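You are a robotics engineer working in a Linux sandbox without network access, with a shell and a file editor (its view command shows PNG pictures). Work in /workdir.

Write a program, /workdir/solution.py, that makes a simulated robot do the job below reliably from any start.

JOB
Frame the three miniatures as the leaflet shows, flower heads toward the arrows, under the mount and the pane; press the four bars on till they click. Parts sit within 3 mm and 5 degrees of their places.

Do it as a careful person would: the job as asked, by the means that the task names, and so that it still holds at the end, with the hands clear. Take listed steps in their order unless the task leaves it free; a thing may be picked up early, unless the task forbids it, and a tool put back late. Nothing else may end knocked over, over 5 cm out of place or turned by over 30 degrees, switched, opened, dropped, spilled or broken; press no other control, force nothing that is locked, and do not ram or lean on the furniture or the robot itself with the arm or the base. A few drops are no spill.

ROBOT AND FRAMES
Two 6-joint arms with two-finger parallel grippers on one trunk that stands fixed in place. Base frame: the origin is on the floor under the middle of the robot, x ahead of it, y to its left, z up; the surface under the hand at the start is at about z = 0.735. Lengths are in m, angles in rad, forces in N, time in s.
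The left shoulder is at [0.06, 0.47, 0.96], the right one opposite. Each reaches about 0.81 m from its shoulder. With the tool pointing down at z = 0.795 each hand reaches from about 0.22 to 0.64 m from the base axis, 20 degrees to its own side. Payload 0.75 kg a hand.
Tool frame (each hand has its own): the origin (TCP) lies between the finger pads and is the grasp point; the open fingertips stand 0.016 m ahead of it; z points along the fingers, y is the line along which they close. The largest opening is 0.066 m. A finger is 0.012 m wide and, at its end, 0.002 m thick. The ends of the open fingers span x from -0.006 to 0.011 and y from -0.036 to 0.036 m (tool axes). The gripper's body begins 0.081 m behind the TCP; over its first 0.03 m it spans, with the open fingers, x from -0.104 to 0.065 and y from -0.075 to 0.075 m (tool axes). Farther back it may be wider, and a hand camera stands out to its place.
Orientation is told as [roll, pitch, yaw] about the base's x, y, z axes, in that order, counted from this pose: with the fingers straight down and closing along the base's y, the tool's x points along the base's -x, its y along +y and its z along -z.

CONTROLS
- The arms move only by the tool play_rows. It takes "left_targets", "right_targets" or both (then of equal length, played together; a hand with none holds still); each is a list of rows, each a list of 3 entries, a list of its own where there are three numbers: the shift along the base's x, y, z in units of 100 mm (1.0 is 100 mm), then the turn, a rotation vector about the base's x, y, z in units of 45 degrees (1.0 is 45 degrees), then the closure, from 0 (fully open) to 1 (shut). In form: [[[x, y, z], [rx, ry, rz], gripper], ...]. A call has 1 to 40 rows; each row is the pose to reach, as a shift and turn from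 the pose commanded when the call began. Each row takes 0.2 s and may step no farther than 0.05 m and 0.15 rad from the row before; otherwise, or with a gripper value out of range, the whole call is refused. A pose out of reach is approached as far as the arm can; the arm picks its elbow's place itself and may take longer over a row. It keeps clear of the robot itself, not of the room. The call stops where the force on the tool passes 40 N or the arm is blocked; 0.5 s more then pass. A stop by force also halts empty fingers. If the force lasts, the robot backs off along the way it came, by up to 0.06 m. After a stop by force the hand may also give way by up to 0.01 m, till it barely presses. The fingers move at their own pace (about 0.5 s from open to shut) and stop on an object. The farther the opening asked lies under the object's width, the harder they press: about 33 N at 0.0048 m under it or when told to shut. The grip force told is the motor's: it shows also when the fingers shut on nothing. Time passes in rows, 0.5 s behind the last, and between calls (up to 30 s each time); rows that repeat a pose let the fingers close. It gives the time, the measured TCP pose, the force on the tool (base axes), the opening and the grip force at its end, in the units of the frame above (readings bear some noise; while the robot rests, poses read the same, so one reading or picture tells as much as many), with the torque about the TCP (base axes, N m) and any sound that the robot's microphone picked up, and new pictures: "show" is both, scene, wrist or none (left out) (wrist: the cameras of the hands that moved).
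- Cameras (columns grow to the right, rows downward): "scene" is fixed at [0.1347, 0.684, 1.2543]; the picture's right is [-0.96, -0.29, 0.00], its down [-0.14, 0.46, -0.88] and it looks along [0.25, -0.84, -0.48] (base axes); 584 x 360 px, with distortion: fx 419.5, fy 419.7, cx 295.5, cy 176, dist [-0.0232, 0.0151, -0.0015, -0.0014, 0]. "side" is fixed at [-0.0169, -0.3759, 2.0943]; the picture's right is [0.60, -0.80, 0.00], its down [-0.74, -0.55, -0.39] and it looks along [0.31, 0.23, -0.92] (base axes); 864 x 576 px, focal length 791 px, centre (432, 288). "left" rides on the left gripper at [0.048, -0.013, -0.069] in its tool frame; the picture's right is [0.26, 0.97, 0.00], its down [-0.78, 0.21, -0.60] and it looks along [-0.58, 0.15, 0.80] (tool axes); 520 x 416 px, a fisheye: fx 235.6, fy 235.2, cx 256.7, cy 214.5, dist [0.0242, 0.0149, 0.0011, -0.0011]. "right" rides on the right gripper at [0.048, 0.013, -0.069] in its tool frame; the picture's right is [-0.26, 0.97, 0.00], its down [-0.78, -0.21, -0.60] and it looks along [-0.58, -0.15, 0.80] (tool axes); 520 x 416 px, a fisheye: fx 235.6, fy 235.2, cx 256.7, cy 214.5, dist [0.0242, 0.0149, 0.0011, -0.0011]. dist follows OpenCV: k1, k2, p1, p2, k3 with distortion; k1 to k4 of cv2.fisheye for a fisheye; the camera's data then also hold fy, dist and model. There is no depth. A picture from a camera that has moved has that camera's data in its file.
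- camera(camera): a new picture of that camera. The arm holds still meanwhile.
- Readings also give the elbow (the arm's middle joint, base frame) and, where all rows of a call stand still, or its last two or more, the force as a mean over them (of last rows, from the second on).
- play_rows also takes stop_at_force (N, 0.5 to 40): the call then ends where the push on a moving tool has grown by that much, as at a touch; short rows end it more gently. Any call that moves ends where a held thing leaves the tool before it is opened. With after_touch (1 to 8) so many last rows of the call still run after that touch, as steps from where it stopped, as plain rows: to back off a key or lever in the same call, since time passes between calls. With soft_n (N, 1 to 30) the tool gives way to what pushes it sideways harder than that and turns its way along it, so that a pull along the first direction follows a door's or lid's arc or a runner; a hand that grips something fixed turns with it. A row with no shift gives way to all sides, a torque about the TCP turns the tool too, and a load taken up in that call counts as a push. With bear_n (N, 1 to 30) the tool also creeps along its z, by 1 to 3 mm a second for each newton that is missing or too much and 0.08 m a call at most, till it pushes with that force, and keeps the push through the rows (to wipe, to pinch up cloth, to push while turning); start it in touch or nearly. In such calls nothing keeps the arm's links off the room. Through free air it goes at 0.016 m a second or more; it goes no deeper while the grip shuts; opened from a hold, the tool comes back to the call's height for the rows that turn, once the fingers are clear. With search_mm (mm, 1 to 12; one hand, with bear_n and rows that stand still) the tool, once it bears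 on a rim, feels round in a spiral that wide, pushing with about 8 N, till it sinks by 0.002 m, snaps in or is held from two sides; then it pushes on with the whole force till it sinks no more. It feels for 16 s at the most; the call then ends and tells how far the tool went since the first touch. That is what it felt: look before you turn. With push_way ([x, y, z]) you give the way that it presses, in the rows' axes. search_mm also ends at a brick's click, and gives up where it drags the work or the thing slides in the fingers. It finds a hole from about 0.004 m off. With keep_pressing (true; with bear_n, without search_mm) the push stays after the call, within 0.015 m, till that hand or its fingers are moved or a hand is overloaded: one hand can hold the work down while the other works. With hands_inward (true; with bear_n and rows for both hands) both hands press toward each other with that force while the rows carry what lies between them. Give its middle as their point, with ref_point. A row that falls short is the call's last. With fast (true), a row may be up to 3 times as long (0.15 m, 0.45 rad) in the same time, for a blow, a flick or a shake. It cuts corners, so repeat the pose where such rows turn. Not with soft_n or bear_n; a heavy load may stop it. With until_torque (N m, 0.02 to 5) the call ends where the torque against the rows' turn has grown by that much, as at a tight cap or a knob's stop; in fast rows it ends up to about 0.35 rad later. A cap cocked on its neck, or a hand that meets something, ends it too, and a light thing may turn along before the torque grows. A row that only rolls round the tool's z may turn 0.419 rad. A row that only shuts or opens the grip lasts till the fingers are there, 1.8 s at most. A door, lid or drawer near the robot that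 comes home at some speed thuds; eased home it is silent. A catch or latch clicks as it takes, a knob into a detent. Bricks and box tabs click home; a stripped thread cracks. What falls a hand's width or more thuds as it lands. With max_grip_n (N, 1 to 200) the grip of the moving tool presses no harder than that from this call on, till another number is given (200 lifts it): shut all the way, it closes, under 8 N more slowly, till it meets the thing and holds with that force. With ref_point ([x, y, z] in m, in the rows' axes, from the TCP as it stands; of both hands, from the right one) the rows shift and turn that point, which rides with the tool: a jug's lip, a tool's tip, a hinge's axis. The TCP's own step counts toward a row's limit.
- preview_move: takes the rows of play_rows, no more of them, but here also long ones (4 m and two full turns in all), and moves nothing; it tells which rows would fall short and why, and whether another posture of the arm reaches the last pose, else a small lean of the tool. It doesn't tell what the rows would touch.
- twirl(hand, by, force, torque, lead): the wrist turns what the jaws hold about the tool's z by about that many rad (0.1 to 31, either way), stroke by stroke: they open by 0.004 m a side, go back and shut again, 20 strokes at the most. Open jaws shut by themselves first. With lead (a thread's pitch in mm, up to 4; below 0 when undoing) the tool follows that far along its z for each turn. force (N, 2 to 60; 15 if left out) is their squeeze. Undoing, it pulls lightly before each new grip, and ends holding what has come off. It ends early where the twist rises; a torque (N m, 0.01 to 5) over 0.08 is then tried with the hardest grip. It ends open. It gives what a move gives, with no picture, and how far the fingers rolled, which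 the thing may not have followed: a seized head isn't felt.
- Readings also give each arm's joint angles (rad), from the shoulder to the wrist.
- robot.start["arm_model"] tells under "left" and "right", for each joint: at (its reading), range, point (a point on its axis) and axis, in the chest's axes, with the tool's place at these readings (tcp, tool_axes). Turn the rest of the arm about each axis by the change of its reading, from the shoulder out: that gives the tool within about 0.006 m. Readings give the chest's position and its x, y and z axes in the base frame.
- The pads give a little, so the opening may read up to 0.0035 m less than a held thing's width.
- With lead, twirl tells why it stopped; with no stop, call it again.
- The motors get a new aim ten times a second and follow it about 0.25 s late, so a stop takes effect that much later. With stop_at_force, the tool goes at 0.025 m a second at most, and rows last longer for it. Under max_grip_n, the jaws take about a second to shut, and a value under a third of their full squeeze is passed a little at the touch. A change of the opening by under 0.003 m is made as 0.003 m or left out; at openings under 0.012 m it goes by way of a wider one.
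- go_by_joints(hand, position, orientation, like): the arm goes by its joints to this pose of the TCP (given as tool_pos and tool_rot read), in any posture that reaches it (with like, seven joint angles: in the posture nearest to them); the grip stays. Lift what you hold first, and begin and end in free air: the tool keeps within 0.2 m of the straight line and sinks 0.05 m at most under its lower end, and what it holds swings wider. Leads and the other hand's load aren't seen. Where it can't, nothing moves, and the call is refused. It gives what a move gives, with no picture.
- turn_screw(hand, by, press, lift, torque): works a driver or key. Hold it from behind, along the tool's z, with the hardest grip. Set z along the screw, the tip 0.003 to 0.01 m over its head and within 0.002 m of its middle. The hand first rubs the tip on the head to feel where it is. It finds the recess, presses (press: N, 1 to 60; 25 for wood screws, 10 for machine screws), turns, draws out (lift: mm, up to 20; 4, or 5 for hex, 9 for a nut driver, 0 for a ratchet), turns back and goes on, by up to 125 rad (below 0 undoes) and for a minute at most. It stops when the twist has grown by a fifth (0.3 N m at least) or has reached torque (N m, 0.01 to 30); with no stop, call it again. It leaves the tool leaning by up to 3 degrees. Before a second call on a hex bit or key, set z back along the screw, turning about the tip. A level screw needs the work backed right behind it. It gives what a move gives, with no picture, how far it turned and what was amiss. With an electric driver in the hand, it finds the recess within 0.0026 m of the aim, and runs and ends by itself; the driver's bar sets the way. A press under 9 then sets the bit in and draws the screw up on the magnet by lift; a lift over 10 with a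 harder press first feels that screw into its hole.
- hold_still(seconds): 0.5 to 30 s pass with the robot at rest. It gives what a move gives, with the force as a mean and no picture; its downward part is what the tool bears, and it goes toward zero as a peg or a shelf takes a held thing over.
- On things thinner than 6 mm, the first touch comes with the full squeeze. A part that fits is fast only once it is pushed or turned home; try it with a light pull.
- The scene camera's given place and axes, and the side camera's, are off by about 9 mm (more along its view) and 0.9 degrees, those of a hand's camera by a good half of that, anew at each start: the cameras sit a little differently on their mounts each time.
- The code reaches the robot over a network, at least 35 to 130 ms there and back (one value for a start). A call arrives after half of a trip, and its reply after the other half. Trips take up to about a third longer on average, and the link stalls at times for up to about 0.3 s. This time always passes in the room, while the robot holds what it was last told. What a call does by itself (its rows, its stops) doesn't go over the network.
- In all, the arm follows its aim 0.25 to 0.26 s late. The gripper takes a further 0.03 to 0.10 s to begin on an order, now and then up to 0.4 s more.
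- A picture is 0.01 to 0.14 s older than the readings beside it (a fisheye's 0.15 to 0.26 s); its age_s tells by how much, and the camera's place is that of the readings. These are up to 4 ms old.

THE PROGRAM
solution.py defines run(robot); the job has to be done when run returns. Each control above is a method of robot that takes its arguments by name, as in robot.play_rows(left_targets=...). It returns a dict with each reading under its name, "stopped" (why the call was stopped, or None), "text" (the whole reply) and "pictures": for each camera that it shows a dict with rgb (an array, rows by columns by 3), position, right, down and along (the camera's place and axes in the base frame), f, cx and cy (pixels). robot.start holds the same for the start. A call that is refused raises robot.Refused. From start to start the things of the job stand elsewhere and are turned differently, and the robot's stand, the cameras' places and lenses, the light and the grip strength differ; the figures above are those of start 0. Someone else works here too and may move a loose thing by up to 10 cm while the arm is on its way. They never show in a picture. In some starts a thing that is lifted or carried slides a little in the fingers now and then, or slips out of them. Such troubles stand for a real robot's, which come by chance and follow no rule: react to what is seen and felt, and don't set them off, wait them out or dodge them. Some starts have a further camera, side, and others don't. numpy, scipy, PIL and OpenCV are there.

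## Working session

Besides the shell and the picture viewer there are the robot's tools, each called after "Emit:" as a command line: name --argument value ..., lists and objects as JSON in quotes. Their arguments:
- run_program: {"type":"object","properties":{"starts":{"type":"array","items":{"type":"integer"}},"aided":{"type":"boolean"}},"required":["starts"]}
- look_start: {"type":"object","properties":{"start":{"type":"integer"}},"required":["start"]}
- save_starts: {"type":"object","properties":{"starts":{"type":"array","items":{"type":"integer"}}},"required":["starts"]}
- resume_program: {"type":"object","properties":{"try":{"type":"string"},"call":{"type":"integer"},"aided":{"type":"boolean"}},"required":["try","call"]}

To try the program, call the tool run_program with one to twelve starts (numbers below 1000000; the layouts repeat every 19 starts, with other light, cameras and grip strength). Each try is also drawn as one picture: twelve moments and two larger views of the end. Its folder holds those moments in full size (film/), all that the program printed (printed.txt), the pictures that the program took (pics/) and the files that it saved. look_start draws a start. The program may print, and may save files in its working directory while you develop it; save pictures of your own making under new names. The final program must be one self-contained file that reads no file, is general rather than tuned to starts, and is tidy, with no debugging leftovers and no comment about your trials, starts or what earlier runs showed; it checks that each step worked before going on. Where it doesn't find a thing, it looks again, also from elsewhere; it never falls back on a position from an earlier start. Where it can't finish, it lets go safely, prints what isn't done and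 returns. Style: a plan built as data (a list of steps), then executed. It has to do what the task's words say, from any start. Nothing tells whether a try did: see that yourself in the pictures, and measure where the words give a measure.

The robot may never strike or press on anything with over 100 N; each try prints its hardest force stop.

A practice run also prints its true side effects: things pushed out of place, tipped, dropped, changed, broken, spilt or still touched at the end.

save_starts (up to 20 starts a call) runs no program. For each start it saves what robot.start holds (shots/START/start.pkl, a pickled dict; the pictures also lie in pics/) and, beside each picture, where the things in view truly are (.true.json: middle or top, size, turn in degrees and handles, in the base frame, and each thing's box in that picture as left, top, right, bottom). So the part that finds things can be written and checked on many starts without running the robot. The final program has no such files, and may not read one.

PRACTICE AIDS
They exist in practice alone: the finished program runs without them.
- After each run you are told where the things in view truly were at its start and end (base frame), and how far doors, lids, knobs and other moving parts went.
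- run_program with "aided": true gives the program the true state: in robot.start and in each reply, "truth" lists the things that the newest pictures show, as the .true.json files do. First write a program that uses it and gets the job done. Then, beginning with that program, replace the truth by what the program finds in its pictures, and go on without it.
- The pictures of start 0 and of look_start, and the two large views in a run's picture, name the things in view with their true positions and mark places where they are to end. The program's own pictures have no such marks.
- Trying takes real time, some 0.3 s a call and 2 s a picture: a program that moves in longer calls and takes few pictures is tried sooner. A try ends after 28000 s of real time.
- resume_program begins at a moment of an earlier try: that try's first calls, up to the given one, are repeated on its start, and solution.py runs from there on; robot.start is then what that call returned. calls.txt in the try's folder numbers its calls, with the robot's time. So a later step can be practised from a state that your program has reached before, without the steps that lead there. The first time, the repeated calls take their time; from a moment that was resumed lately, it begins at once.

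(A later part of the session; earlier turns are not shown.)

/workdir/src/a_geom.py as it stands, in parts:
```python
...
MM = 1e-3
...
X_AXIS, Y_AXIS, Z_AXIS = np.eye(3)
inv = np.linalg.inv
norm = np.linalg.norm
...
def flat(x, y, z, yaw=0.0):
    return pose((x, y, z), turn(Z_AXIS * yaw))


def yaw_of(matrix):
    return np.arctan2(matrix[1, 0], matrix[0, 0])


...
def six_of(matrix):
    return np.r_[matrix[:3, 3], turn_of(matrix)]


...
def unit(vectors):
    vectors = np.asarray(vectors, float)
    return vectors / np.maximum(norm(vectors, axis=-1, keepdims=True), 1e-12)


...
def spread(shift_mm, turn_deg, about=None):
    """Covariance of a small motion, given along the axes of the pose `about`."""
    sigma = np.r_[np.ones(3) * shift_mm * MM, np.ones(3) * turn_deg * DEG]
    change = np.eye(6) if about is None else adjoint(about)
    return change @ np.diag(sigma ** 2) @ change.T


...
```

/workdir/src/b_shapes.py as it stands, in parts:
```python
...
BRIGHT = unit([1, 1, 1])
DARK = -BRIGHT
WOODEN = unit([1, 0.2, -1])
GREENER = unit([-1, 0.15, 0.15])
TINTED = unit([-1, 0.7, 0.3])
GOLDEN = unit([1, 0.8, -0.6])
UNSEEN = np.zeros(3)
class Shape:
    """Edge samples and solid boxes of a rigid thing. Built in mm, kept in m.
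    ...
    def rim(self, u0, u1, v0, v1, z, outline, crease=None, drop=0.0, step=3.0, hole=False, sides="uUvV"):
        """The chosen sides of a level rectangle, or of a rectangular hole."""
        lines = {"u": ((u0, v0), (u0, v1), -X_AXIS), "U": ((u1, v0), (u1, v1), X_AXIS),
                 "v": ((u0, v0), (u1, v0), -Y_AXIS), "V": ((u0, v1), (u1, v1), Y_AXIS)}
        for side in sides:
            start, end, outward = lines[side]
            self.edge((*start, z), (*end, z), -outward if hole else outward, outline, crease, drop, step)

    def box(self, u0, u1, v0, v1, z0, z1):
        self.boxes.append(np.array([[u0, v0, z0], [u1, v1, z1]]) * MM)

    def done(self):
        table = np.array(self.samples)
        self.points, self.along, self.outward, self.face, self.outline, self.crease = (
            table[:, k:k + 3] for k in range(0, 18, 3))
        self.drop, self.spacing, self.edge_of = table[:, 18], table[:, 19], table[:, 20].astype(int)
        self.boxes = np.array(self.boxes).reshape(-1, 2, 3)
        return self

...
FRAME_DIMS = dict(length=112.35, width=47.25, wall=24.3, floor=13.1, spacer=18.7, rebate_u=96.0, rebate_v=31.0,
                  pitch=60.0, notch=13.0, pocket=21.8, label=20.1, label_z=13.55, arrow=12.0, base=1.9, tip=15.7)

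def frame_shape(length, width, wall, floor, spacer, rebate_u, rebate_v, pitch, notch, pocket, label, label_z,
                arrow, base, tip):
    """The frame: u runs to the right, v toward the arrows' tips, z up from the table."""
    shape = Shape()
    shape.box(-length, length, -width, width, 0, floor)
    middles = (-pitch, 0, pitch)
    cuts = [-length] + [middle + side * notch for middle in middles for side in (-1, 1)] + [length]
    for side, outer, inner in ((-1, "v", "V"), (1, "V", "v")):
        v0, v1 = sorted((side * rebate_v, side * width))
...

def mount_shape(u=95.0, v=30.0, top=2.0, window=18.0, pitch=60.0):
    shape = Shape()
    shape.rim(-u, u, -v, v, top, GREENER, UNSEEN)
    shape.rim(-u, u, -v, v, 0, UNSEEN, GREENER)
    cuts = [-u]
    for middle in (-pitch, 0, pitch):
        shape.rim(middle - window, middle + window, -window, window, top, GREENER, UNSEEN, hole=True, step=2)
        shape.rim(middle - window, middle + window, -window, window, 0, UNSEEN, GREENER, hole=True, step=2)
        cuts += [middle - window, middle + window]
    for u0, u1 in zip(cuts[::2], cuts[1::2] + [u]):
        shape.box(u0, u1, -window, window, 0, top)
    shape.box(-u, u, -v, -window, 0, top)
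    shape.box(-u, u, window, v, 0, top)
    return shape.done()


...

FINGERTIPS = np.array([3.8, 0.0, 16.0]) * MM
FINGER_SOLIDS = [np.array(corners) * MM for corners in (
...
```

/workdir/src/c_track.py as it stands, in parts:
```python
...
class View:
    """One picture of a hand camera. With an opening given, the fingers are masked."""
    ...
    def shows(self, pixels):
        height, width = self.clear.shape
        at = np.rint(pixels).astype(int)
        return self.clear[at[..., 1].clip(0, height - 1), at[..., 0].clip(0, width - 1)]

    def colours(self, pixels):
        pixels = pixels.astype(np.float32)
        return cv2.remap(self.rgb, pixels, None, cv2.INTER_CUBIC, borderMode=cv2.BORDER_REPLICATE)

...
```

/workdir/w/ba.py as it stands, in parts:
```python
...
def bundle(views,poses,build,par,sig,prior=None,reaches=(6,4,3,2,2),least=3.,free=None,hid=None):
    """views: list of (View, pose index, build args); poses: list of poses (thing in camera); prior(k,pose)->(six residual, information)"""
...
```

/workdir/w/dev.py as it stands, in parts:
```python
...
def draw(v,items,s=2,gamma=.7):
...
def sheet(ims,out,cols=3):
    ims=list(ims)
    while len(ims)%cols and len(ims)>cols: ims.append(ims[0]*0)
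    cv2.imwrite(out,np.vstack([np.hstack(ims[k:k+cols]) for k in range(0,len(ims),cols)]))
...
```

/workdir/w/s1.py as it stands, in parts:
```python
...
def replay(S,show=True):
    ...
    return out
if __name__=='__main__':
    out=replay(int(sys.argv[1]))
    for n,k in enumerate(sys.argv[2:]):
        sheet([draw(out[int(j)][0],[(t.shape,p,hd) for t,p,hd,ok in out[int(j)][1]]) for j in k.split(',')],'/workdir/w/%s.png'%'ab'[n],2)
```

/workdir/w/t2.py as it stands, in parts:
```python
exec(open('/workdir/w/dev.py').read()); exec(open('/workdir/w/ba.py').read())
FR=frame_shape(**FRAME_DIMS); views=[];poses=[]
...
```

View /workdir/w/a.png

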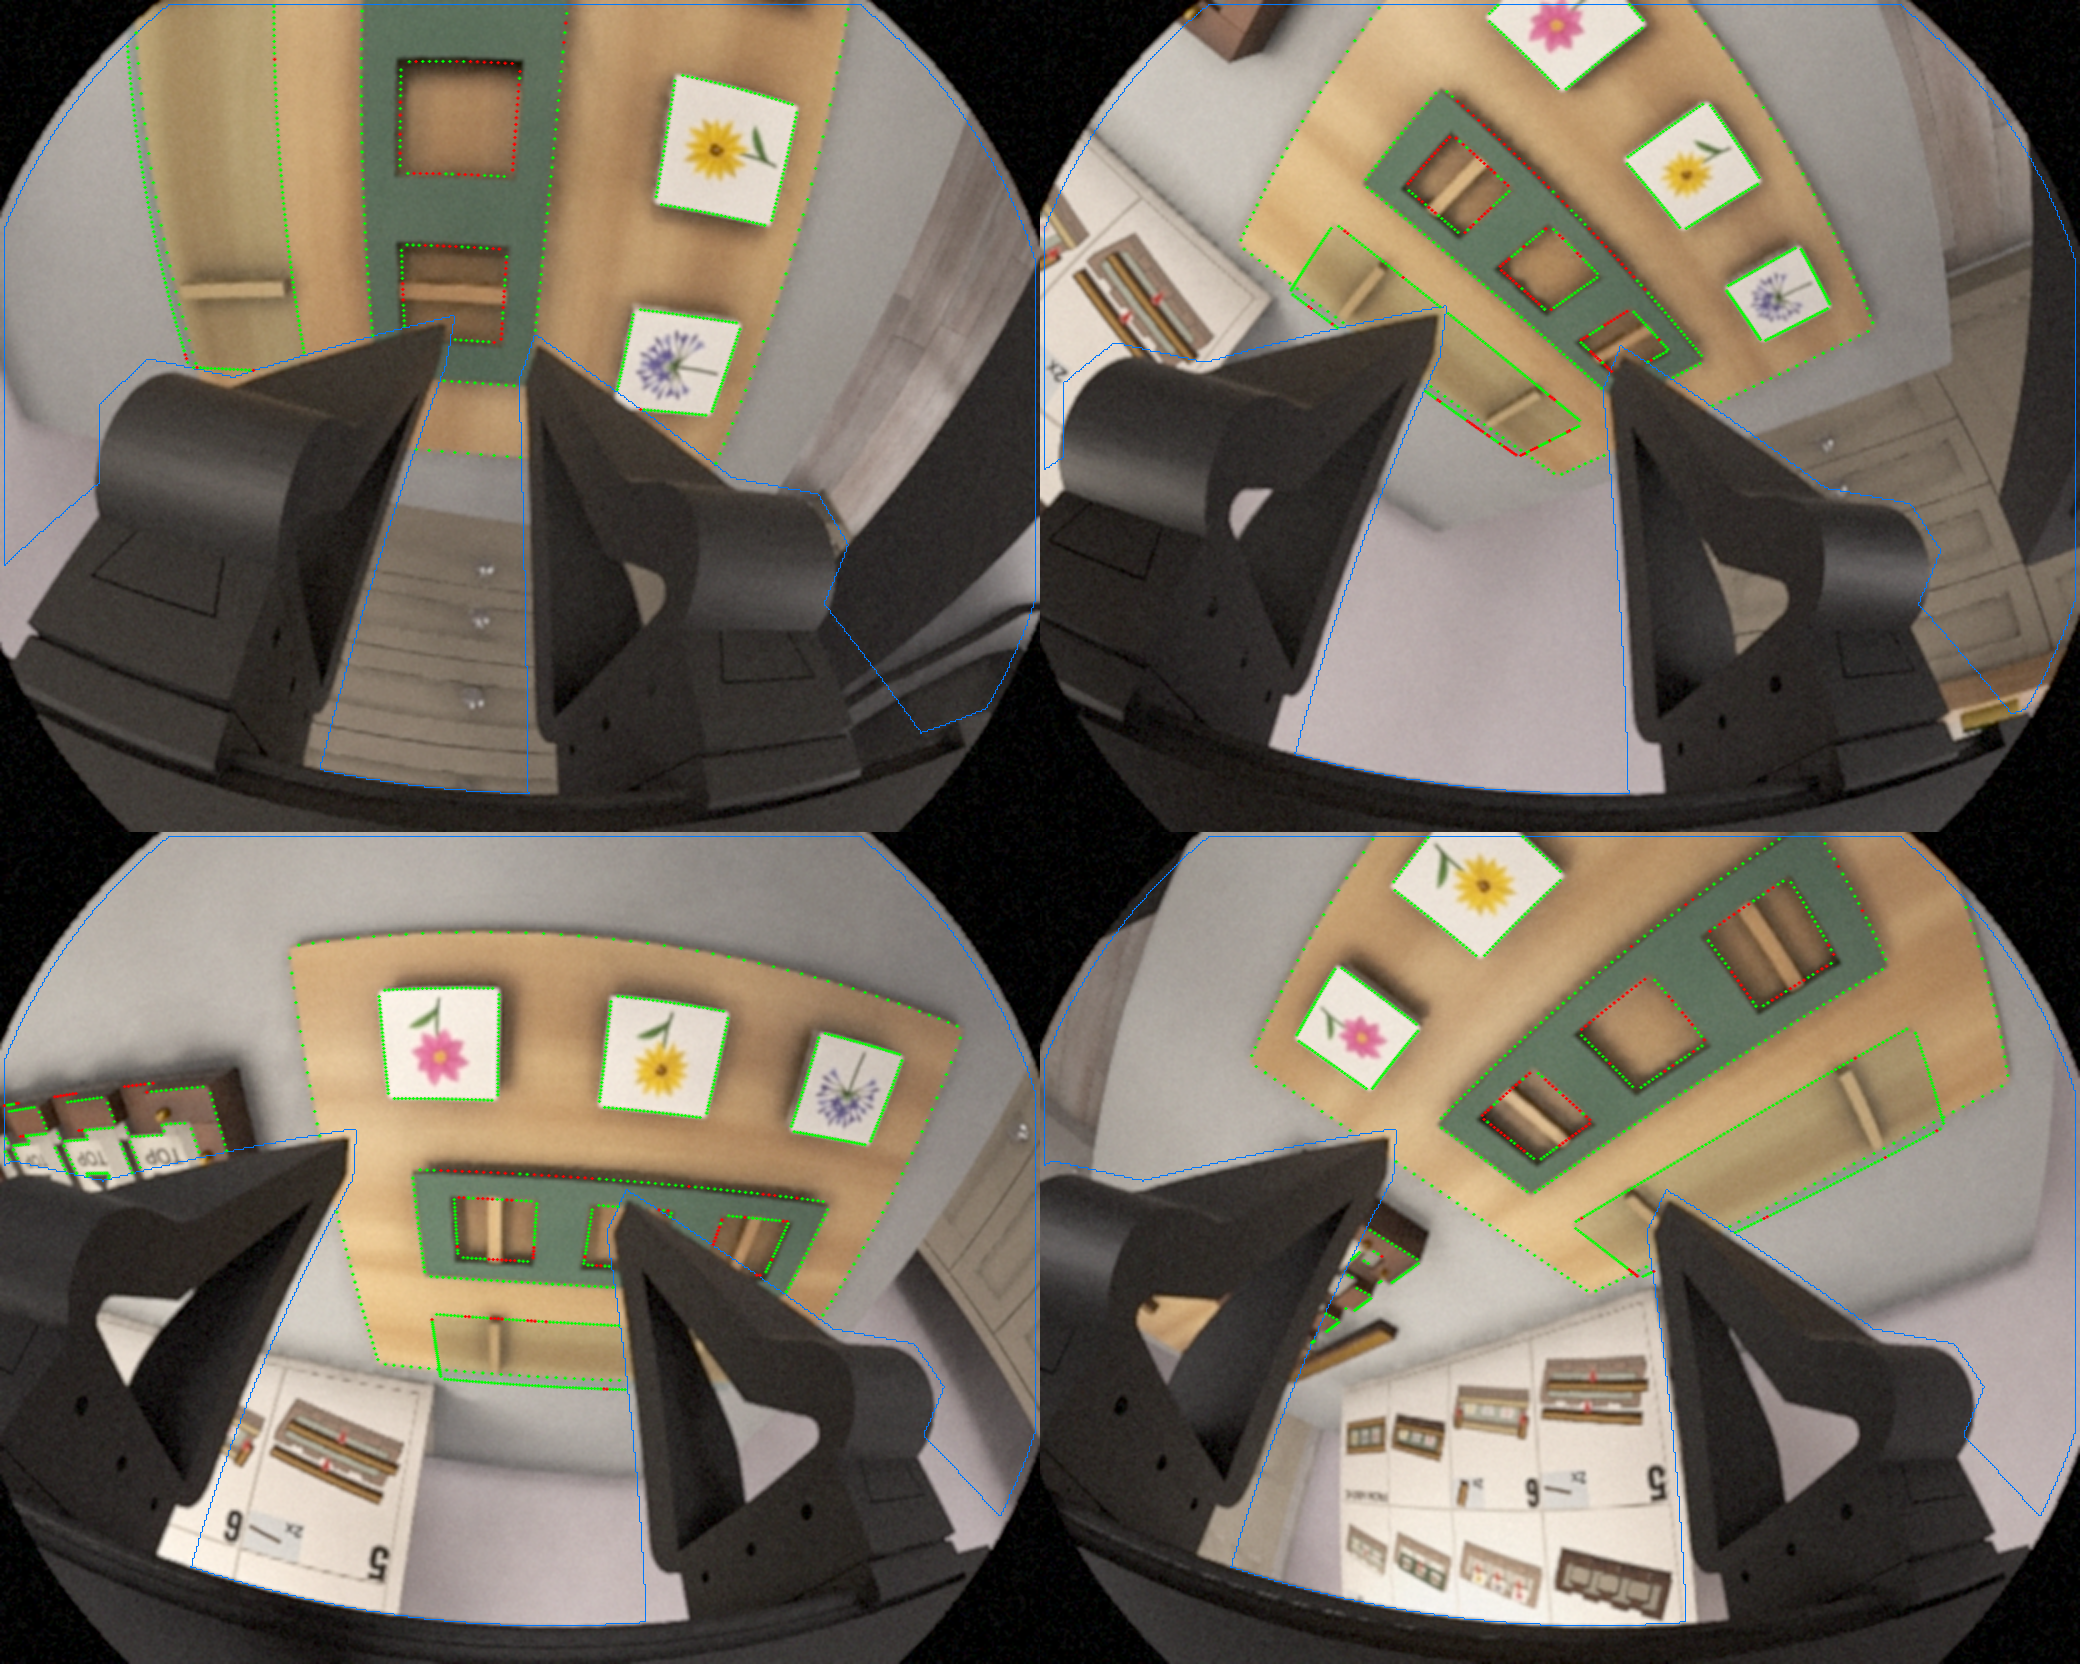

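View /workdir/w/b.png

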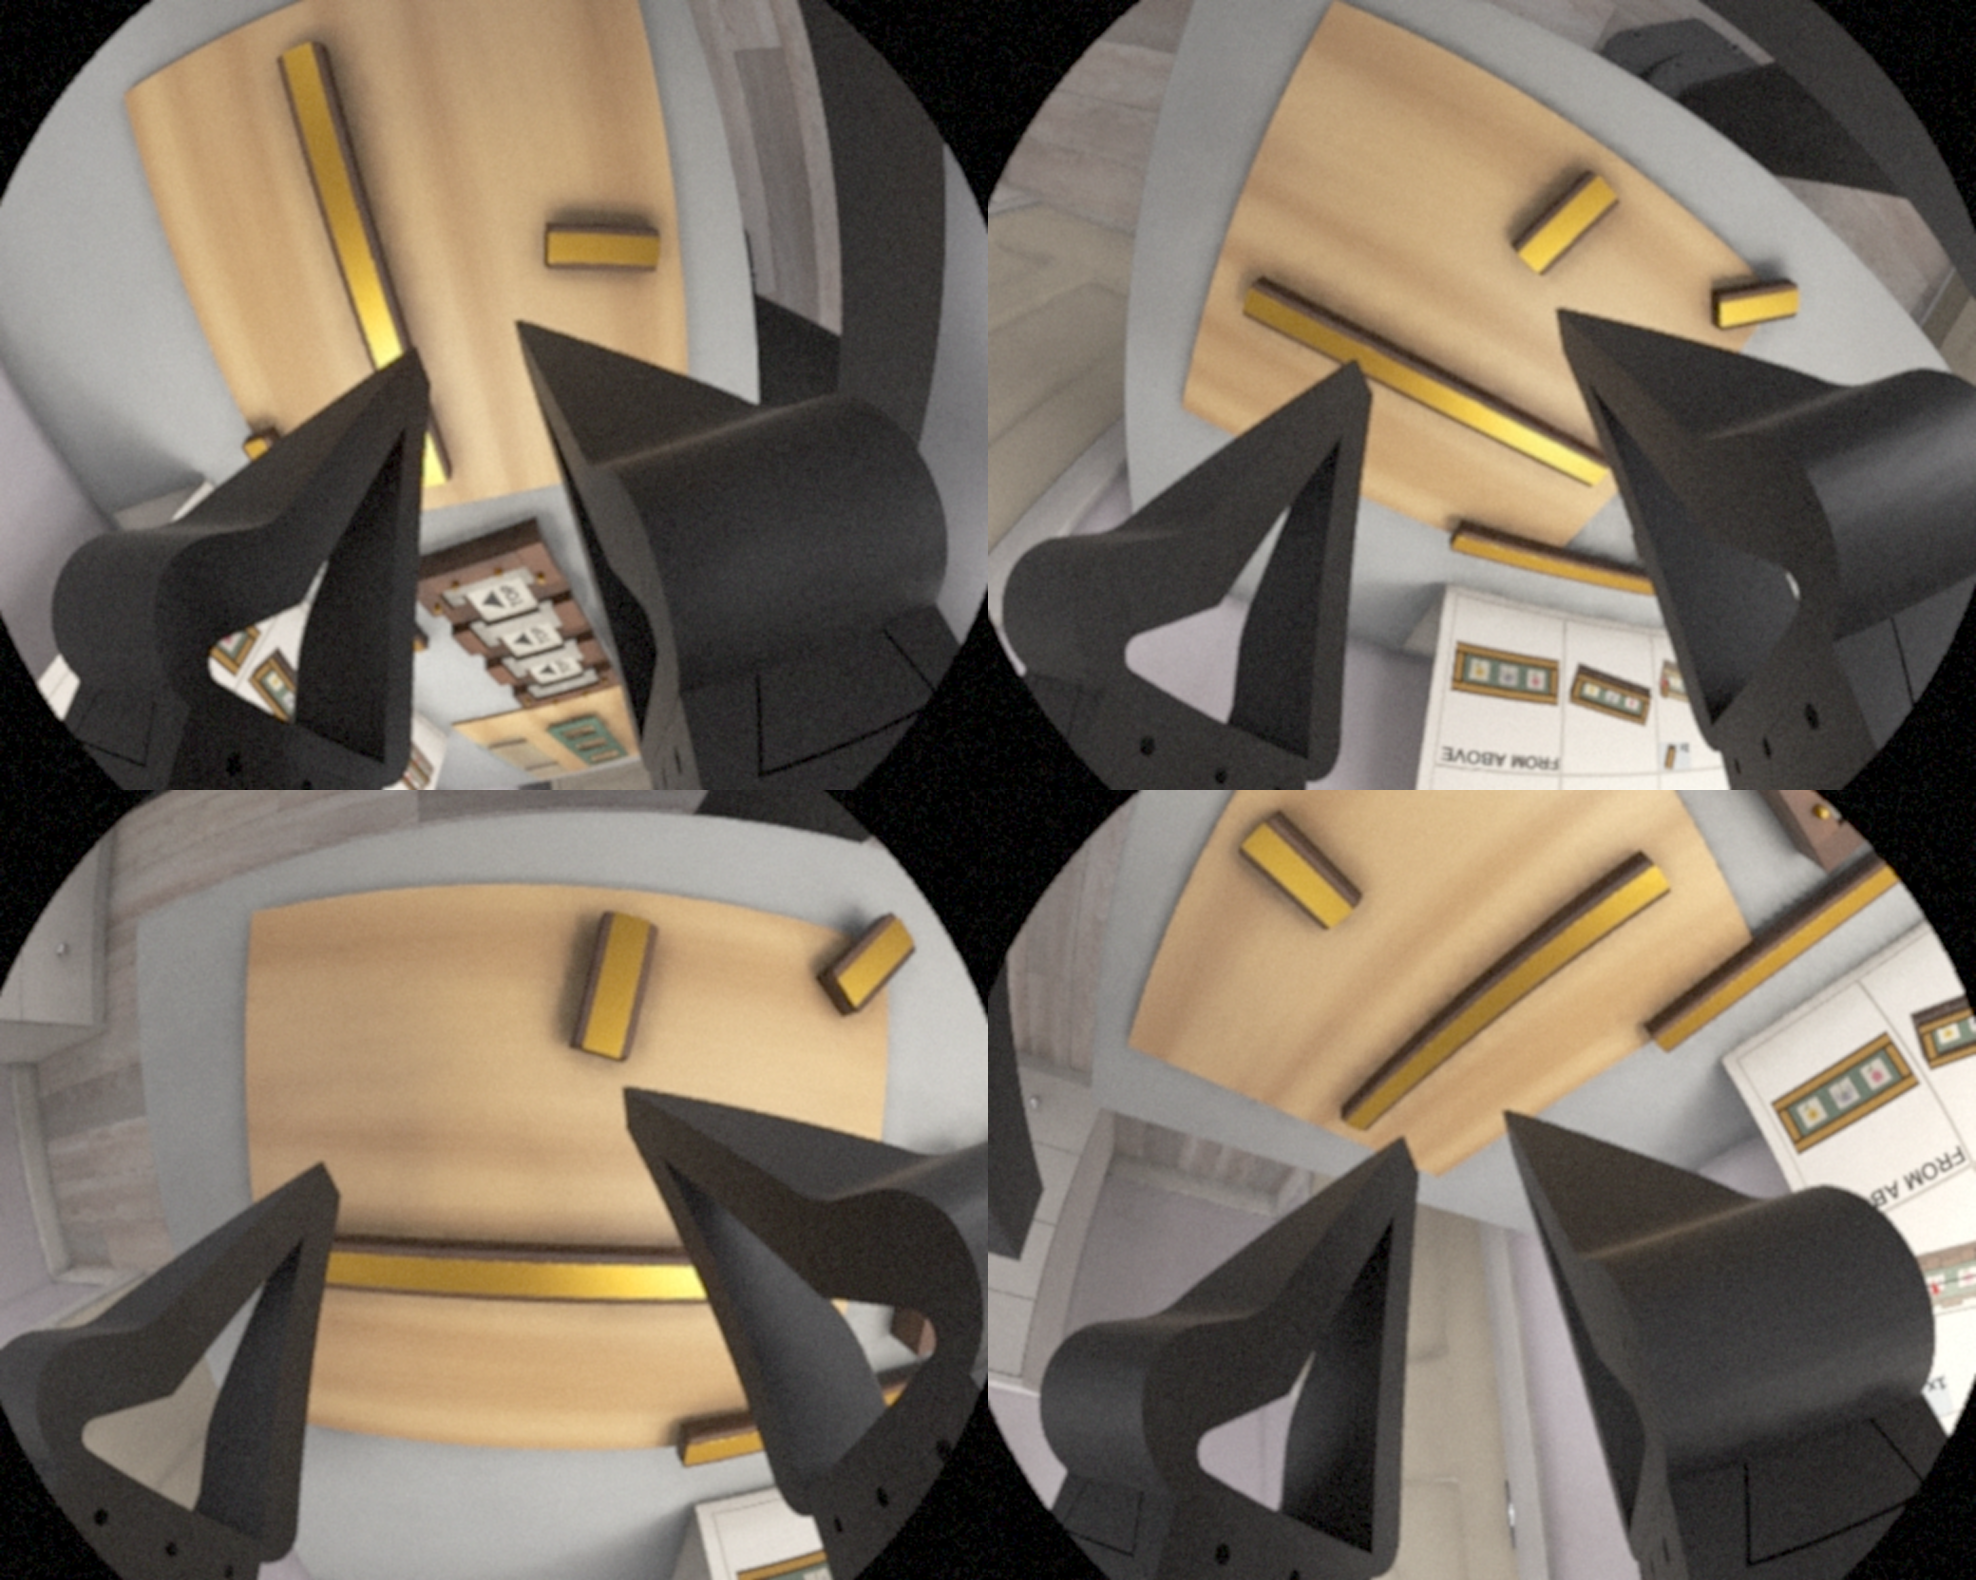

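```bash
cd /workdir; cat > w/s2.py <<'E'
exec(open('/workdir/w/s1.py').read().split("if __name__")[0]); exec(open('/workdir/w/ba.py').read())
import io,contextlib
V=[]
for S in (1,15,8):
    with contextlib.redirect_stdout(io.StringIO()): out=replay(S,False)
    V.append(out)
pickle.dump([[(v.rgb.astype(np.uint8),[(t.name,t.slot.start,p,t.pose,ok) for t,p,hd,ok in its]) for v,its in out] for out in V],open('/tmp/v.pkl','wb'))
def collect(names,ref,z,args=(),least=25):
    views=[];poses=[]
    for out in V:
        for v,its in out:
            b=[(t,p) for t,p,hd,ok in its if t.name==ref and ok]
            if not b: continue
            bt,bp=b[0]
            for t,p,hd,ok in its:
                if t.name in names and ok:
                    rel=inv(bt.pose)@t.pose
                    if abs(rel[2,3]*1e3-z)>1.6 or abs(rel[2,0])>.012 or norm(p[:3,3])>.22: continue
                    views.append((v,len(poses),args)); poses.append(bp@flat(rel[0,3],rel[1,3],z*MM,yaw_of(rel)))
    p0=[p.copy() for p in poses]; I=inv(spread([.4,.4,.25],[.15,.15,.2]))
    return views,poses,lambda k,p:(six_of(inv(p0[k])@p),I)
def report(E): print({e:(len(r),round(float(np.median(r)),2),round(float(np.median(np.abs(r-np.median(r)))),2)) for e,r in sorted(E.items())})
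def bar(L,du,v,top,body,gold,inset,foot):
    u=L+du; shape=Shape(); shape.box(-u,u,-v,v,0,body); st=3 if u>50 else 2
    shape.rim(-u+inset,u-inset,-gold,gold,top,GOLDEN,sides='vV',step=st)
    shape.rim(-u+inset,u-inset,-gold,gold,top,GOLDEN,sides='uU',step=1.5)
    shape.rim(-u,u,-v,v,body,DARK,BRIGHT,body,sides='vV',step=st)
    shape.rim(-u,u,-v,v,body,DARK,UNSEEN,body,sides='uU',step=1.5)
    shape.rim(-u,u,-v,v,foot,UNSEEN,DARK,sides='vV',step=st)
    shape.rim(-u,u,-v,v,foot,UNSEEN,DARK,sides='uU',step=1.5)
    return shape.done()
for nm,L in (('long',112.5),('short',26.)):
    vs,ps,pr=collect([nm],'boardf',6,(L,)); print(nm,len(vs))
    par,E=bundle(vs,ps,bar,dict(du=0,v=10.5,top=13,body=12,gold=7,inset=1,foot=0),{'*':2},pr,reaches=(3,3,2,2,2)); report(E)
    sheet([draw(v,[(bar(L,**par),ps[k])],3)[150:900,200:1300] for v,k,a in vs[3::len(vs)//4][:4]],'/workdir/w/%s.png'%'ab'[L<50],2)
vs,ps,pr=collect(['mount'],'boardp',14); par,E=bundle(vs,ps,mount_shape,dict(u=95.,v=30.,top=2.,window=18.5,pitch=60.),{'*':2},pr,reaches=(3,3,2,2)); report(E)
vs,ps,pr=collect(['pane'],'boardp',14); par,E=bundle(vs,ps,pane_shape,dict(u=95.,v=30.,top=2.),{'*':2},pr,reaches=(3,3,2,2),least=1); report(E)
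vs,ps,pr=collect(['pink','yellow','purple'],'boardp',11); par,E=bundle(vs,ps,miniature_shape,dict(half=21.,top=6.),{'*':2},pr,reaches=(3,2,2)); report(E)
E
python3 w/s2.py
```

```text
long 16
reach 3 n 4431 median 0.127 <.5 0.909
reach 3 n 4507 median 0.124 <.5 0.92
reach 2 n 4479 median 0.121 <.5 0.921
reach 2 n 4479 median 0.12 <.5 0.921
reach 2 n 4483 median 0.12 <.5 0.921
{'du': (1.52, 0.18), 'v': (10.3, 0.02), 'top': (11.8, 0.16), 'body': (10.71, 0.16), 'gold': (6.69, 0.01), 'inset': (0.19, 0.2), 'foot': (-1.5, 0.18)}
{0: (852, -0.01, 0.1), 1: (845, 0.01, 0.1), 2: (30, -0.0, 0.1), 3: (24, 0.07, 0.21), 4: (838, 0.1, 0.3), 5: (847, 0.01, 0.07), 6: (38, 0.11, 0.84), 7: (107, -0.51, 0.51), 8: (902, -0.03, 0.14)}
short 24Traceback (most recent call last):
  File "/workdir/w/s2.py", line 34, in <module>
    par,E=bundle(vs,ps,bar,dict(du=0,v=10.5,top=13,body=12,gold=7,inset=1,foot=0),{'*':2},pr,reaches=(3,3,2,2,2)); report(E)
          ~~~~~~^^^^^^^^^^^^^^^^^^^^^^^^^^^^^^^^^^^^^^^^^^^^^^^^^^^^^^^^^^^^^^^^^^^^^^^^^^^^^^^^^^^^^^^^^^^^^^^^^
  File "<string>", line 21, in bundle
IndexError: index 204 is out of bounds for axis 0 with size 204
```

```bash
cd /workdir; python3 - <<'E'
s=open('/workdir/w/s2.py').read()
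s=s.replace("def report","""_edge=Shape.edge; CNT={}
def edge(self,start,end,outward,outline,crease=None,drop=0.,step=3.,face=Z_AXIS):
    L=norm(np.array(end,float)-start); L-=2*min(1.5,L/4); n=CNT.setdefault(self.edges,max(1,round(L/step)))
    _edge(self,start,end,outward,outline,crease,drop,L/n,face)
Shape.edge=edge
def report""").replace("def report(E): ","def report(E): CNT.clear(); ")
s=s.replace("I=inv(spread([.4,.4,.25],[.15,.15,.2]))","I=inv(spread([1.5,1.5,1.],[.15,.15,.3]))")
s=s.replace("foot=0),{'*':2}","foot=0),{'*':2,'du':.05,'foot':.01}").replace("window=18.5,pitch=60.),{'*':2}","window=18.5,pitch=60.),{'*':2,'pitch':.01}").replace("v=30.,top=2.),{'*':2}","v=30.,top=2.),{'*':2,'v':.01}").replace("top=6.),{'*':2}","top=6.),{'*':2,'top':.01}")
open('/workdir/w/s2.py','w').write(s)
E
python3 w/s2.py | grep -v "^reach 3"
```

```text
long 16
reach 2 n 4417 median 0.114 <.5 0.926
reach 2 n 4419 median 0.114 <.5 0.925
reach 2 n 4419 median 0.115 <.5 0.924
{'du': (0.01, 0.05), 'v': (10.19, 0.02), 'top': (13.18, 0.05), 'body': (12.11, 0.05), 'gold': (6.62, 0.01), 'inset': (-0.33, 0.19), 'foot': (0.0, 0.01)}
{0: (831, -0.0, 0.11), 1: (819, 0.01, 0.08), 2: (31, -0.05, 0.12), 3: (32, -0.0, 0.53), 4: (826, 0.08, 0.3), 5: (839, 0.01, 0.07), 6: (38, -0.81, 1.06), 7: (110, -0.18, 0.29), 8: (893, -0.01, 0.12)}
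short 24
reach 2 n 7605 median 0.125 <.5 0.892
reach 2 n 7604 median 0.124 <.5 0.89
reach 2 n 7604 median 0.125 <.5 0.89
{'du': (-0.03, 0.04), 'v': (10.15, 0.02), 'top': (13.2, 0.08), 'body': (12.29, 0.09), 'gold': (6.66, 0.02), 'inset': (-0.2, 0.05), 'foot': (-0.0, 0.01)}
{0: (1460, 0.02, 0.09), 1: (1465, -0.02, 0.07), 2: (136, 0.02, 0.1), 3: (87, -0.03, 0.14), 4: (1449, 0.01, 0.15), 5: (1289, 0.11, 0.19), 6: (94, -0.05, 0.49), 7: (139, -0.02, 0.46), 8: (594, -0.07, 0.11), 9: (739, -0.05, 0.18), 10: (111, 0.06, 0.18), 11: (41, 0.22, 0.13)}
reach 2 n 6620 median 0.213 <.5 0.714
reach 2 n 6584 median 0.208 <.5 0.717
{'u': (95.26, 0.05), 'v': (30.25, 0.03), 'top': (2.41, 0.09), 'window': (18.69, 0.02), 'pitch': (60.0, 0.01)}
{0: (524, -0.0, 0.1), 1: (571, -0.01, 0.05), 2: (40, 0.43, 0.12), 3: (181, -0.11, 0.09), 4: (24, -0.44, 0.4), 6: (246, 0.03, 0.2), 8: (44, -0.49, 0.58), 9: (529, -0.93, 0.74), 10: (274, -0.0, 0.2), 12: (378, -0.04, 0.19), 13: (47, -0.72, 0.56), 14: (43, -0.16, 0.34), 15: (373, -0.11, 0.39), 16: (163, -0.11, 0.18), 17: (180, -0.42, 0.51), 18: (445, 0.07, 0.11), 20: (297, -0.1, 0.23), 21: (282, -0.78, 0.38), 22: (50, 0.06, 0.13), 23: (387, -0.04, 0.2), 24: (243, 0.05, 0.07), 25: (21, -1.38, 0.22), 26: (321, 0.0, 0.18), 28: (229, -0.14, 0.21), 29: (256, -0.8, 0.29), 30: (34, 0.0, 0.29), 31: (402, -0.13, 0.44)}
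reach 2 n 1860 median 0.141 <.5 0.93
reach 2 n 1860 median 0.141 <.5 0.93
{'u': (95.35, 0.23), 'v': (30.0, 0.01), 'top': (2.04, 0.12)}
{0: (112, -0.0, 0.11), 1: (141, -0.0, 0.16), 3: (778, -0.02, 0.14), 6: (829, -0.0, 0.14)}
reach 2 n 7511 median 0.047 <.5 0.999
reach 2 n 7511 median 0.047 <.5 1.0
{'half': (21.15, 0.02), 'top': (6.0, 0.01)}
{0: (1809, -0.01, 0.05), 1: (1955, -0.01, 0.05), 2: (1662, 0.01, 0.05), 3: (2085, 0.01, 0.04)}
```

```bash
cd /workdir; python3 - <<'E'
s=open('/workdir/w/s2.py').read()
s=s.replace("def report","""G=float(sys.argv[1]); _steps=View.steps
def steps(self, pixels, normal, contrast, reach, least):
        across = np.arange(-reach - 2, reach + 2.01, 0.5)
        line = pixels[:, None] + normal[:, None] * across[:, None]
        beside = 1.2 * (normal[:, ::-1] * [1, -1])[:, None]
        colour = sum(self.colours(line + side * beside) for side in (-1, 0, 1)) / 3
        level=colour.mean(1,keepdims=True)+5
        colour=level/G*((colour.clip(0)+1)/level)**G
        rise = 2 * gaussian_filter1d((colour * contrast[:, None]).sum(2), 1.2, axis=1, order=1, mode="nearest")
        before, here, after = rise[:, 3:-5], rise[:, 4:-4], rise[:, 5:-3]
        peak = (here > before) & (here >= after) & (here > least) & self.shows(line[:, 4:-4])
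        offset = across[4:-4] + 0.25 * (before - after) / np.minimum(before - 2 * here + after, -1e-6)
        best = np.argsort(-(here * peak), 1)[:, :3]
        return np.take_along_axis(offset, best, 1), np.take_along_axis(here * peak, best, 1)
View.steps=steps
def report""",1)
s+="""
vs=[];ps=[]
for out in V:
    for v,its in out[::2]:
        for t,p,hd,ok in its:
            if t.name=='frame' and ok and norm(p[:3,3])<.2: vs.append((v,len(ps),())); ps.append(p)
par,E=bundle(vs,ps,frame_shape,dict(FRAME_DIMS),{'*':1,'pitch':.005},None,reaches=(2,2))
"""
s=s.replace("def report(E): CNT.clear(); print","def report(E): CNT.clear(); str")
open('/workdir/w/s3.py','w').write(s)
E
(python3 w/s3.py 2.2 | grep -v "^reach 3" | uniq -w 8 > /tmp/a.txt &  python3 w/s3.py 1.0 | grep -v "^reach 3" | uniq -w 8 > /tmp/b.txt; wait); cat /tmp/a.txt; echo; tail -2 /tmp/b.txt
```

```text
long 16
reach 2 n 4370 median 0.117 <.5 0.912
{'du': (0.0, 0.05), 'v': (10.1, 0.02), 'top': (13.94, 0.05), 'body': (13.25, 0.06), 'gold': (6.38, 0.01), 'inset': (0.02, 0.21), 'foot': (-0.0, 0.01)}
short 24
reach 2 n 7536 median 0.13 <.5 0.884
{'du': (0.01, 0.04), 'v': (10.16, 0.02), 'top': (13.71, 0.08), 'body': (13.05, 0.09), 'gold': (6.38, 0.02), 'inset': (0.06, 0.05), 'foot': (0.0, 0.01)}
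reach 2 n 5828 median 0.198 <.5 0.726
{'u': (95.5, 0.06), 'v': (30.45, 0.03), 'top': (2.59, 0.1), 'window': (18.6, 0.02), 'pitch': (60.0, 0.01)}
reach 2 n 1857 median 0.151 <.5 0.921
{'u': (95.28, 0.23), 'v': (30.0, 0.01), 'top': (2.45, 0.12)}
reach 2 n 7512 median 0.043 <.5 1.0
{'half': (20.94, 0.02), 'top': (6.0, 0.01)}
reach 2 n 1959 median 0.096 <.5 0.966
{'length': (112.31, 0.08), 'width': (47.11, 0.06), 'wall': (24.45, 0.5), 'floor': (13.15, 0.5), 'spacer': (18.72, 0.5), 'rebate_u': (96.01, 0.07), 'rebate_v': (30.99, 0.04), 'pitch': (60.0, 0.0), 'notch': (13.2, 0.04), 'pocket': (21.93, 0.05), 'label': (19.85, 0.02), 'label_z': (13.32, 0.5), 'arrow': (12.45, 0.11), 'base': (1.65, 0.05), 'tip': (16.12, 0.12)}

reach 2 n 1964 median 0.09 <.5 0.956
{'length': (112.25, 0.08), 'width': (47.06, 0.06), 'wall': (24.35, 0.5), 'floor': (13.04, 0.5), 'spacer': (18.72, 0.5), 'rebate_u': (95.92, 0.07), 'rebate_v': (30.91, 0.04), 'pitch': (60.0, 0.0), 'notch': (13.06, 0.04), 'pocket': (21.77, 0.05), 'label': (20.05, 0.02), 'label_z': (13.54, 0.5), 'arrow': (11.92, 0.11), 'base': (1.9, 0.05), 'tip': (15.67, 0.12)}
```

```bash
cd /workdir; python3 - <<'E'
p='/workdir/src/c_track.py'; s=open(p).read()
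s=s.replace('''for side in (-1, 0, 1)) / 3
''','''for side in (-1, 0, 1)) / 3
        colour = colour ** 2 / (2 * colour.mean(1, keepdims=True) + 10)
''')
open(p,'w').write(s)
p='/workdir/src/b_shapes.py'; s=open(p).read()
a=s.index('def mount_shape'); b=s.index('FINGERTIPS =')
s=s[:a]+'''def mount_shape(u=95.0, v=30.0, top=2.0, window=18.75, pitch=60.0):
    shape = Shape()
    shape.rim(-u, u, -v, v, top, GREENER, BRIGHT, top)
    cuts = [-u]
    for middle in (-pitch, 0, pitch):
        shape.rim(middle - window, middle + window, -window, window, top, GREENER, BRIGHT, top, hole=True, step=2)
        cuts += [middle - window, middle + window]
    for u0, u1 in zip(cuts[::2], cuts[1::2] + [u]):
        shape.box(u0, u1, -window, window, 0, top)
    shape.box(-u, u, -v, -window, 0, top)
    shape.box(-u, u, window, v, 0, top)
    return shape.done()


def pane_shape(u=95.0, v=30.0, top=2.0):
    shape = Shape()
    shape.rim(-u, u, -v, v, top, TINTED, UNSEEN, step=2)
    shape.rim(-u, u, -v, v, 0, UNSEEN, TINTED, step=2)
    return shape.done()


def bar_shape(u, v=10.2, body=12.6, top=13.2, gold=6.4):
    shape = Shape()
    shape.box(-u, u, -v, v, 0, body)
    for sides, step in (("vV", 3 if u > 50 else 2), ("uU", 1.5)):
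        shape.rim(-u, u, -gold, gold, top, GOLDEN, sides=sides, step=step)
        shape.rim(-u, u, -v, v, 0, UNSEEN, DARK, sides=sides, step=step)
    shape.rim(-u, u, -v, v, body, DARK, BRIGHT, body, sides="vV", step=3 if u > 50 else 2)
    return shape.done()


'''+s[b:]
s=s.replace("GREENER = unit([-1, 0.15, 0.15])","GREENER = unit([-1, 0.6, 0.15])")
a=s.index('FRAME_DIMS'); b=s.index('def frame_shape')
s=s[:a]+'''FRAME_DIMS = dict(length=112.35, width=47.15, wall=24.4, floor=13.1, spacer=18.7, rebate_u=96.0, rebate_v=31.0,
                  pitch=60.0, notch=13.2, pocket=21.9, label=19.9, label_z=13.35, arrow=12.35, base=1.7, tip=16.05)


'''+s[b:]
open(p,'w').write(s)
E
sed -i 's/^for nm,L in .*/for nm,L in ():/' w/s2.py; python3 w/s2.py | grep -v "^reach 3" | uniq -w 8; python3 w/s1.py 15 | tail -14; grep -A13 -e "--- 15" w/truth.txt
```

```text
reach 2 n 6132 median 0.095 <.5 0.902
{'u': (95.1, 0.04), 'v': (30.06, 0.02), 'top': (3.21, 0.19), 'window': (19.03, 0.01), 'pitch': (60.0, 0.01)}
{0: (416, -0.03, 0.08), 1: (434, 0.03, 0.06), 2: (517, -0.0, 0.14), 3: (1580, 0.01, 0.06), 4: (195, 0.02, 0.11), 5: (390, 0.18, 0.21), 6: (417, 0.03, 0.21), 7: (156, 0.02, 0.08), 8: (238, -0.03, 0.17), 9: (231, -0.02, 0.24), 10: (458, -0.02, 0.11), 11: (163, -0.02, 0.05), 12: (308, 0.02, 0.12), 13: (171, 0.08, 0.09), 14: (363, 0.03, 0.17), 15: (150, 0.0, 0.1)}
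reach 2 n 1847 median 0.147 <.5 0.927
{'u': (95.3, 0.23), 'v': (30.0, 0.01), 'top': (2.31, 0.12)}
{0: (106, -0.0, 0.11), 1: (140, 0.01, 0.16), 3: (775, -0.02, 0.16), 6: (827, -0.0, 0.15)}
reach 2 n 7404 median 0.044 <.5 1.0
{'half': (21.0, 0.02), 'top': (6.0, 0.01)}
{0: (1782, -0.0, 0.04), 1: (1928, 0.0, 0.04), 2: (1637, -0.0, 0.05), 3: (2058, -0.0, 0.04)}
frame [405.14  16.9  735.8 ] [  0.01   0.02 -75.95] [0.82 0.82 0.16 0.95 0.7  2.33]
boardp [372.88 309.67 734.42] [ -0.11  -0.01 -93.41] [0.81 1.   0.13 0.94 0.75 2.39]
boardf [ 398.86 -264.75  734.5 ] [ -0.05  -0.07 -89.88] [0.83 1.08 0.22 1.08 0.89 2.4 ]
pink [283.16 234.65 745.94] [ -0.02  -0.01 -93.39] [0.81 0.9  0.15 1.65 1.59 3.34]
purple [292.55 394.45 745.96] [  0.    0.  -93.4] [0.82 1.11 0.2  1.7  1.64 4.16]
yellow [287.85 314.52 745.89] [ -0.     0.01 -93.42] [0.81 0.99 0.16 1.65 1.6  3.27]
mount [372.69 309.41 749.44] [  0.16   0.09 -93.38] [0.81 0.99 0.14 1.43 0.99 2.46]
long [ 252.8  -256.67  739.2 ] [  5.89  -1.68 -74.16] [0.88 1.03 0.31 2.73 1.81 2.56]
long [ 423.56 -264.42  740.47] [ -1.     0.02 -89.89] [0.86 1.09 0.31 3.8  2.33 2.75]
short [234.82  38.57 734.98] [  0.65  -0.33 -74.88] [0.83 0.82 0.26 4.61 6.32 4.09]
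short [ 501.54 -360.23  740.42] [-0.23 -0.25 -5.56] [ 1.35  1.01  0.5  17.91 18.47 10.02]
pane [462.74 304.3  748.96] [  0.05  -0.01 -93.44] [0.86 1.   0.18 1.36 1.17 2.66]
[  2.8    2.66  -7.1    5.54 -27.2  109.36  -5.59   1.73  -0.93   0.18   0.31  -0.31   2.36  -1.63  -0.34]
[-18.15  -2.78   5.66  39.92  25.37 -34.26   4.49  -0.13   0.24   0.17   0.15  -0.13  -0.56   0.15   0.7 ]
--- 15
triple picture frame         [0.405, 0.017, 0.751] [0.225, 0.095, 0.031] -76.0 0 [0.735, 0.766] 
pink cosmos miniature        [0.283, 0.234, 0.749] [0.042, 0.042, 0.006] -93.0 0 [0.746, 0.752] 
purple agapanthus miniature  [0.291, 0.394, 0.749] [0.042, 0.042, 0.006] -93.0 0 [0.746, 0.752] 
yellow daisy miniature       [0.287, 0.314, 0.749] [0.042, 0.042, 0.006] -93.0 0 [0.746, 0.752] 
green window mount           [0.372, 0.31, 0.75] [0.19, 0.06, 0.002] -93.0 0 [0.749, 0.751] 
clear pane                   [0.462, 0.305, 0.75] [0.19, 0.06, 0.002] -93.0 0 [0.749, 0.751] 
long frame bar               [0.253, -0.257, 0.745] [0.225, 0.021, 0.013] -74.0 6 [0.735, 0.756] 
long frame bar               [0.425, -0.264, 0.747] [0.225, 0.021, 0.013] -90.0 0 [0.741, 0.754] 
short frame bar              [0.235, 0.038, 0.741] [0.021, 0.052, 0.013] -165.0 0 [0.735, 0.748] 
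short frame bar              [0.502, -0.359, 0.747] [0.021, 0.052, 0.013] -95.0 0 [0.741, 0.754] 
board for pictures           [0.372, 0.31, 0.742] [0.28, 0.25, 0.014] -93.0 0 [0.735, 0.749] 
leaflet                      [0.609, -0.008, 0.882] [0.42, 0.121, 0.295] -90.0 0 [0.735, 1.03] 
board for frame bars         [0.4, -0.264, 0.738] [0.28, 0.25, 0.006] -90.0 0 [0.735, 0.741] 
```

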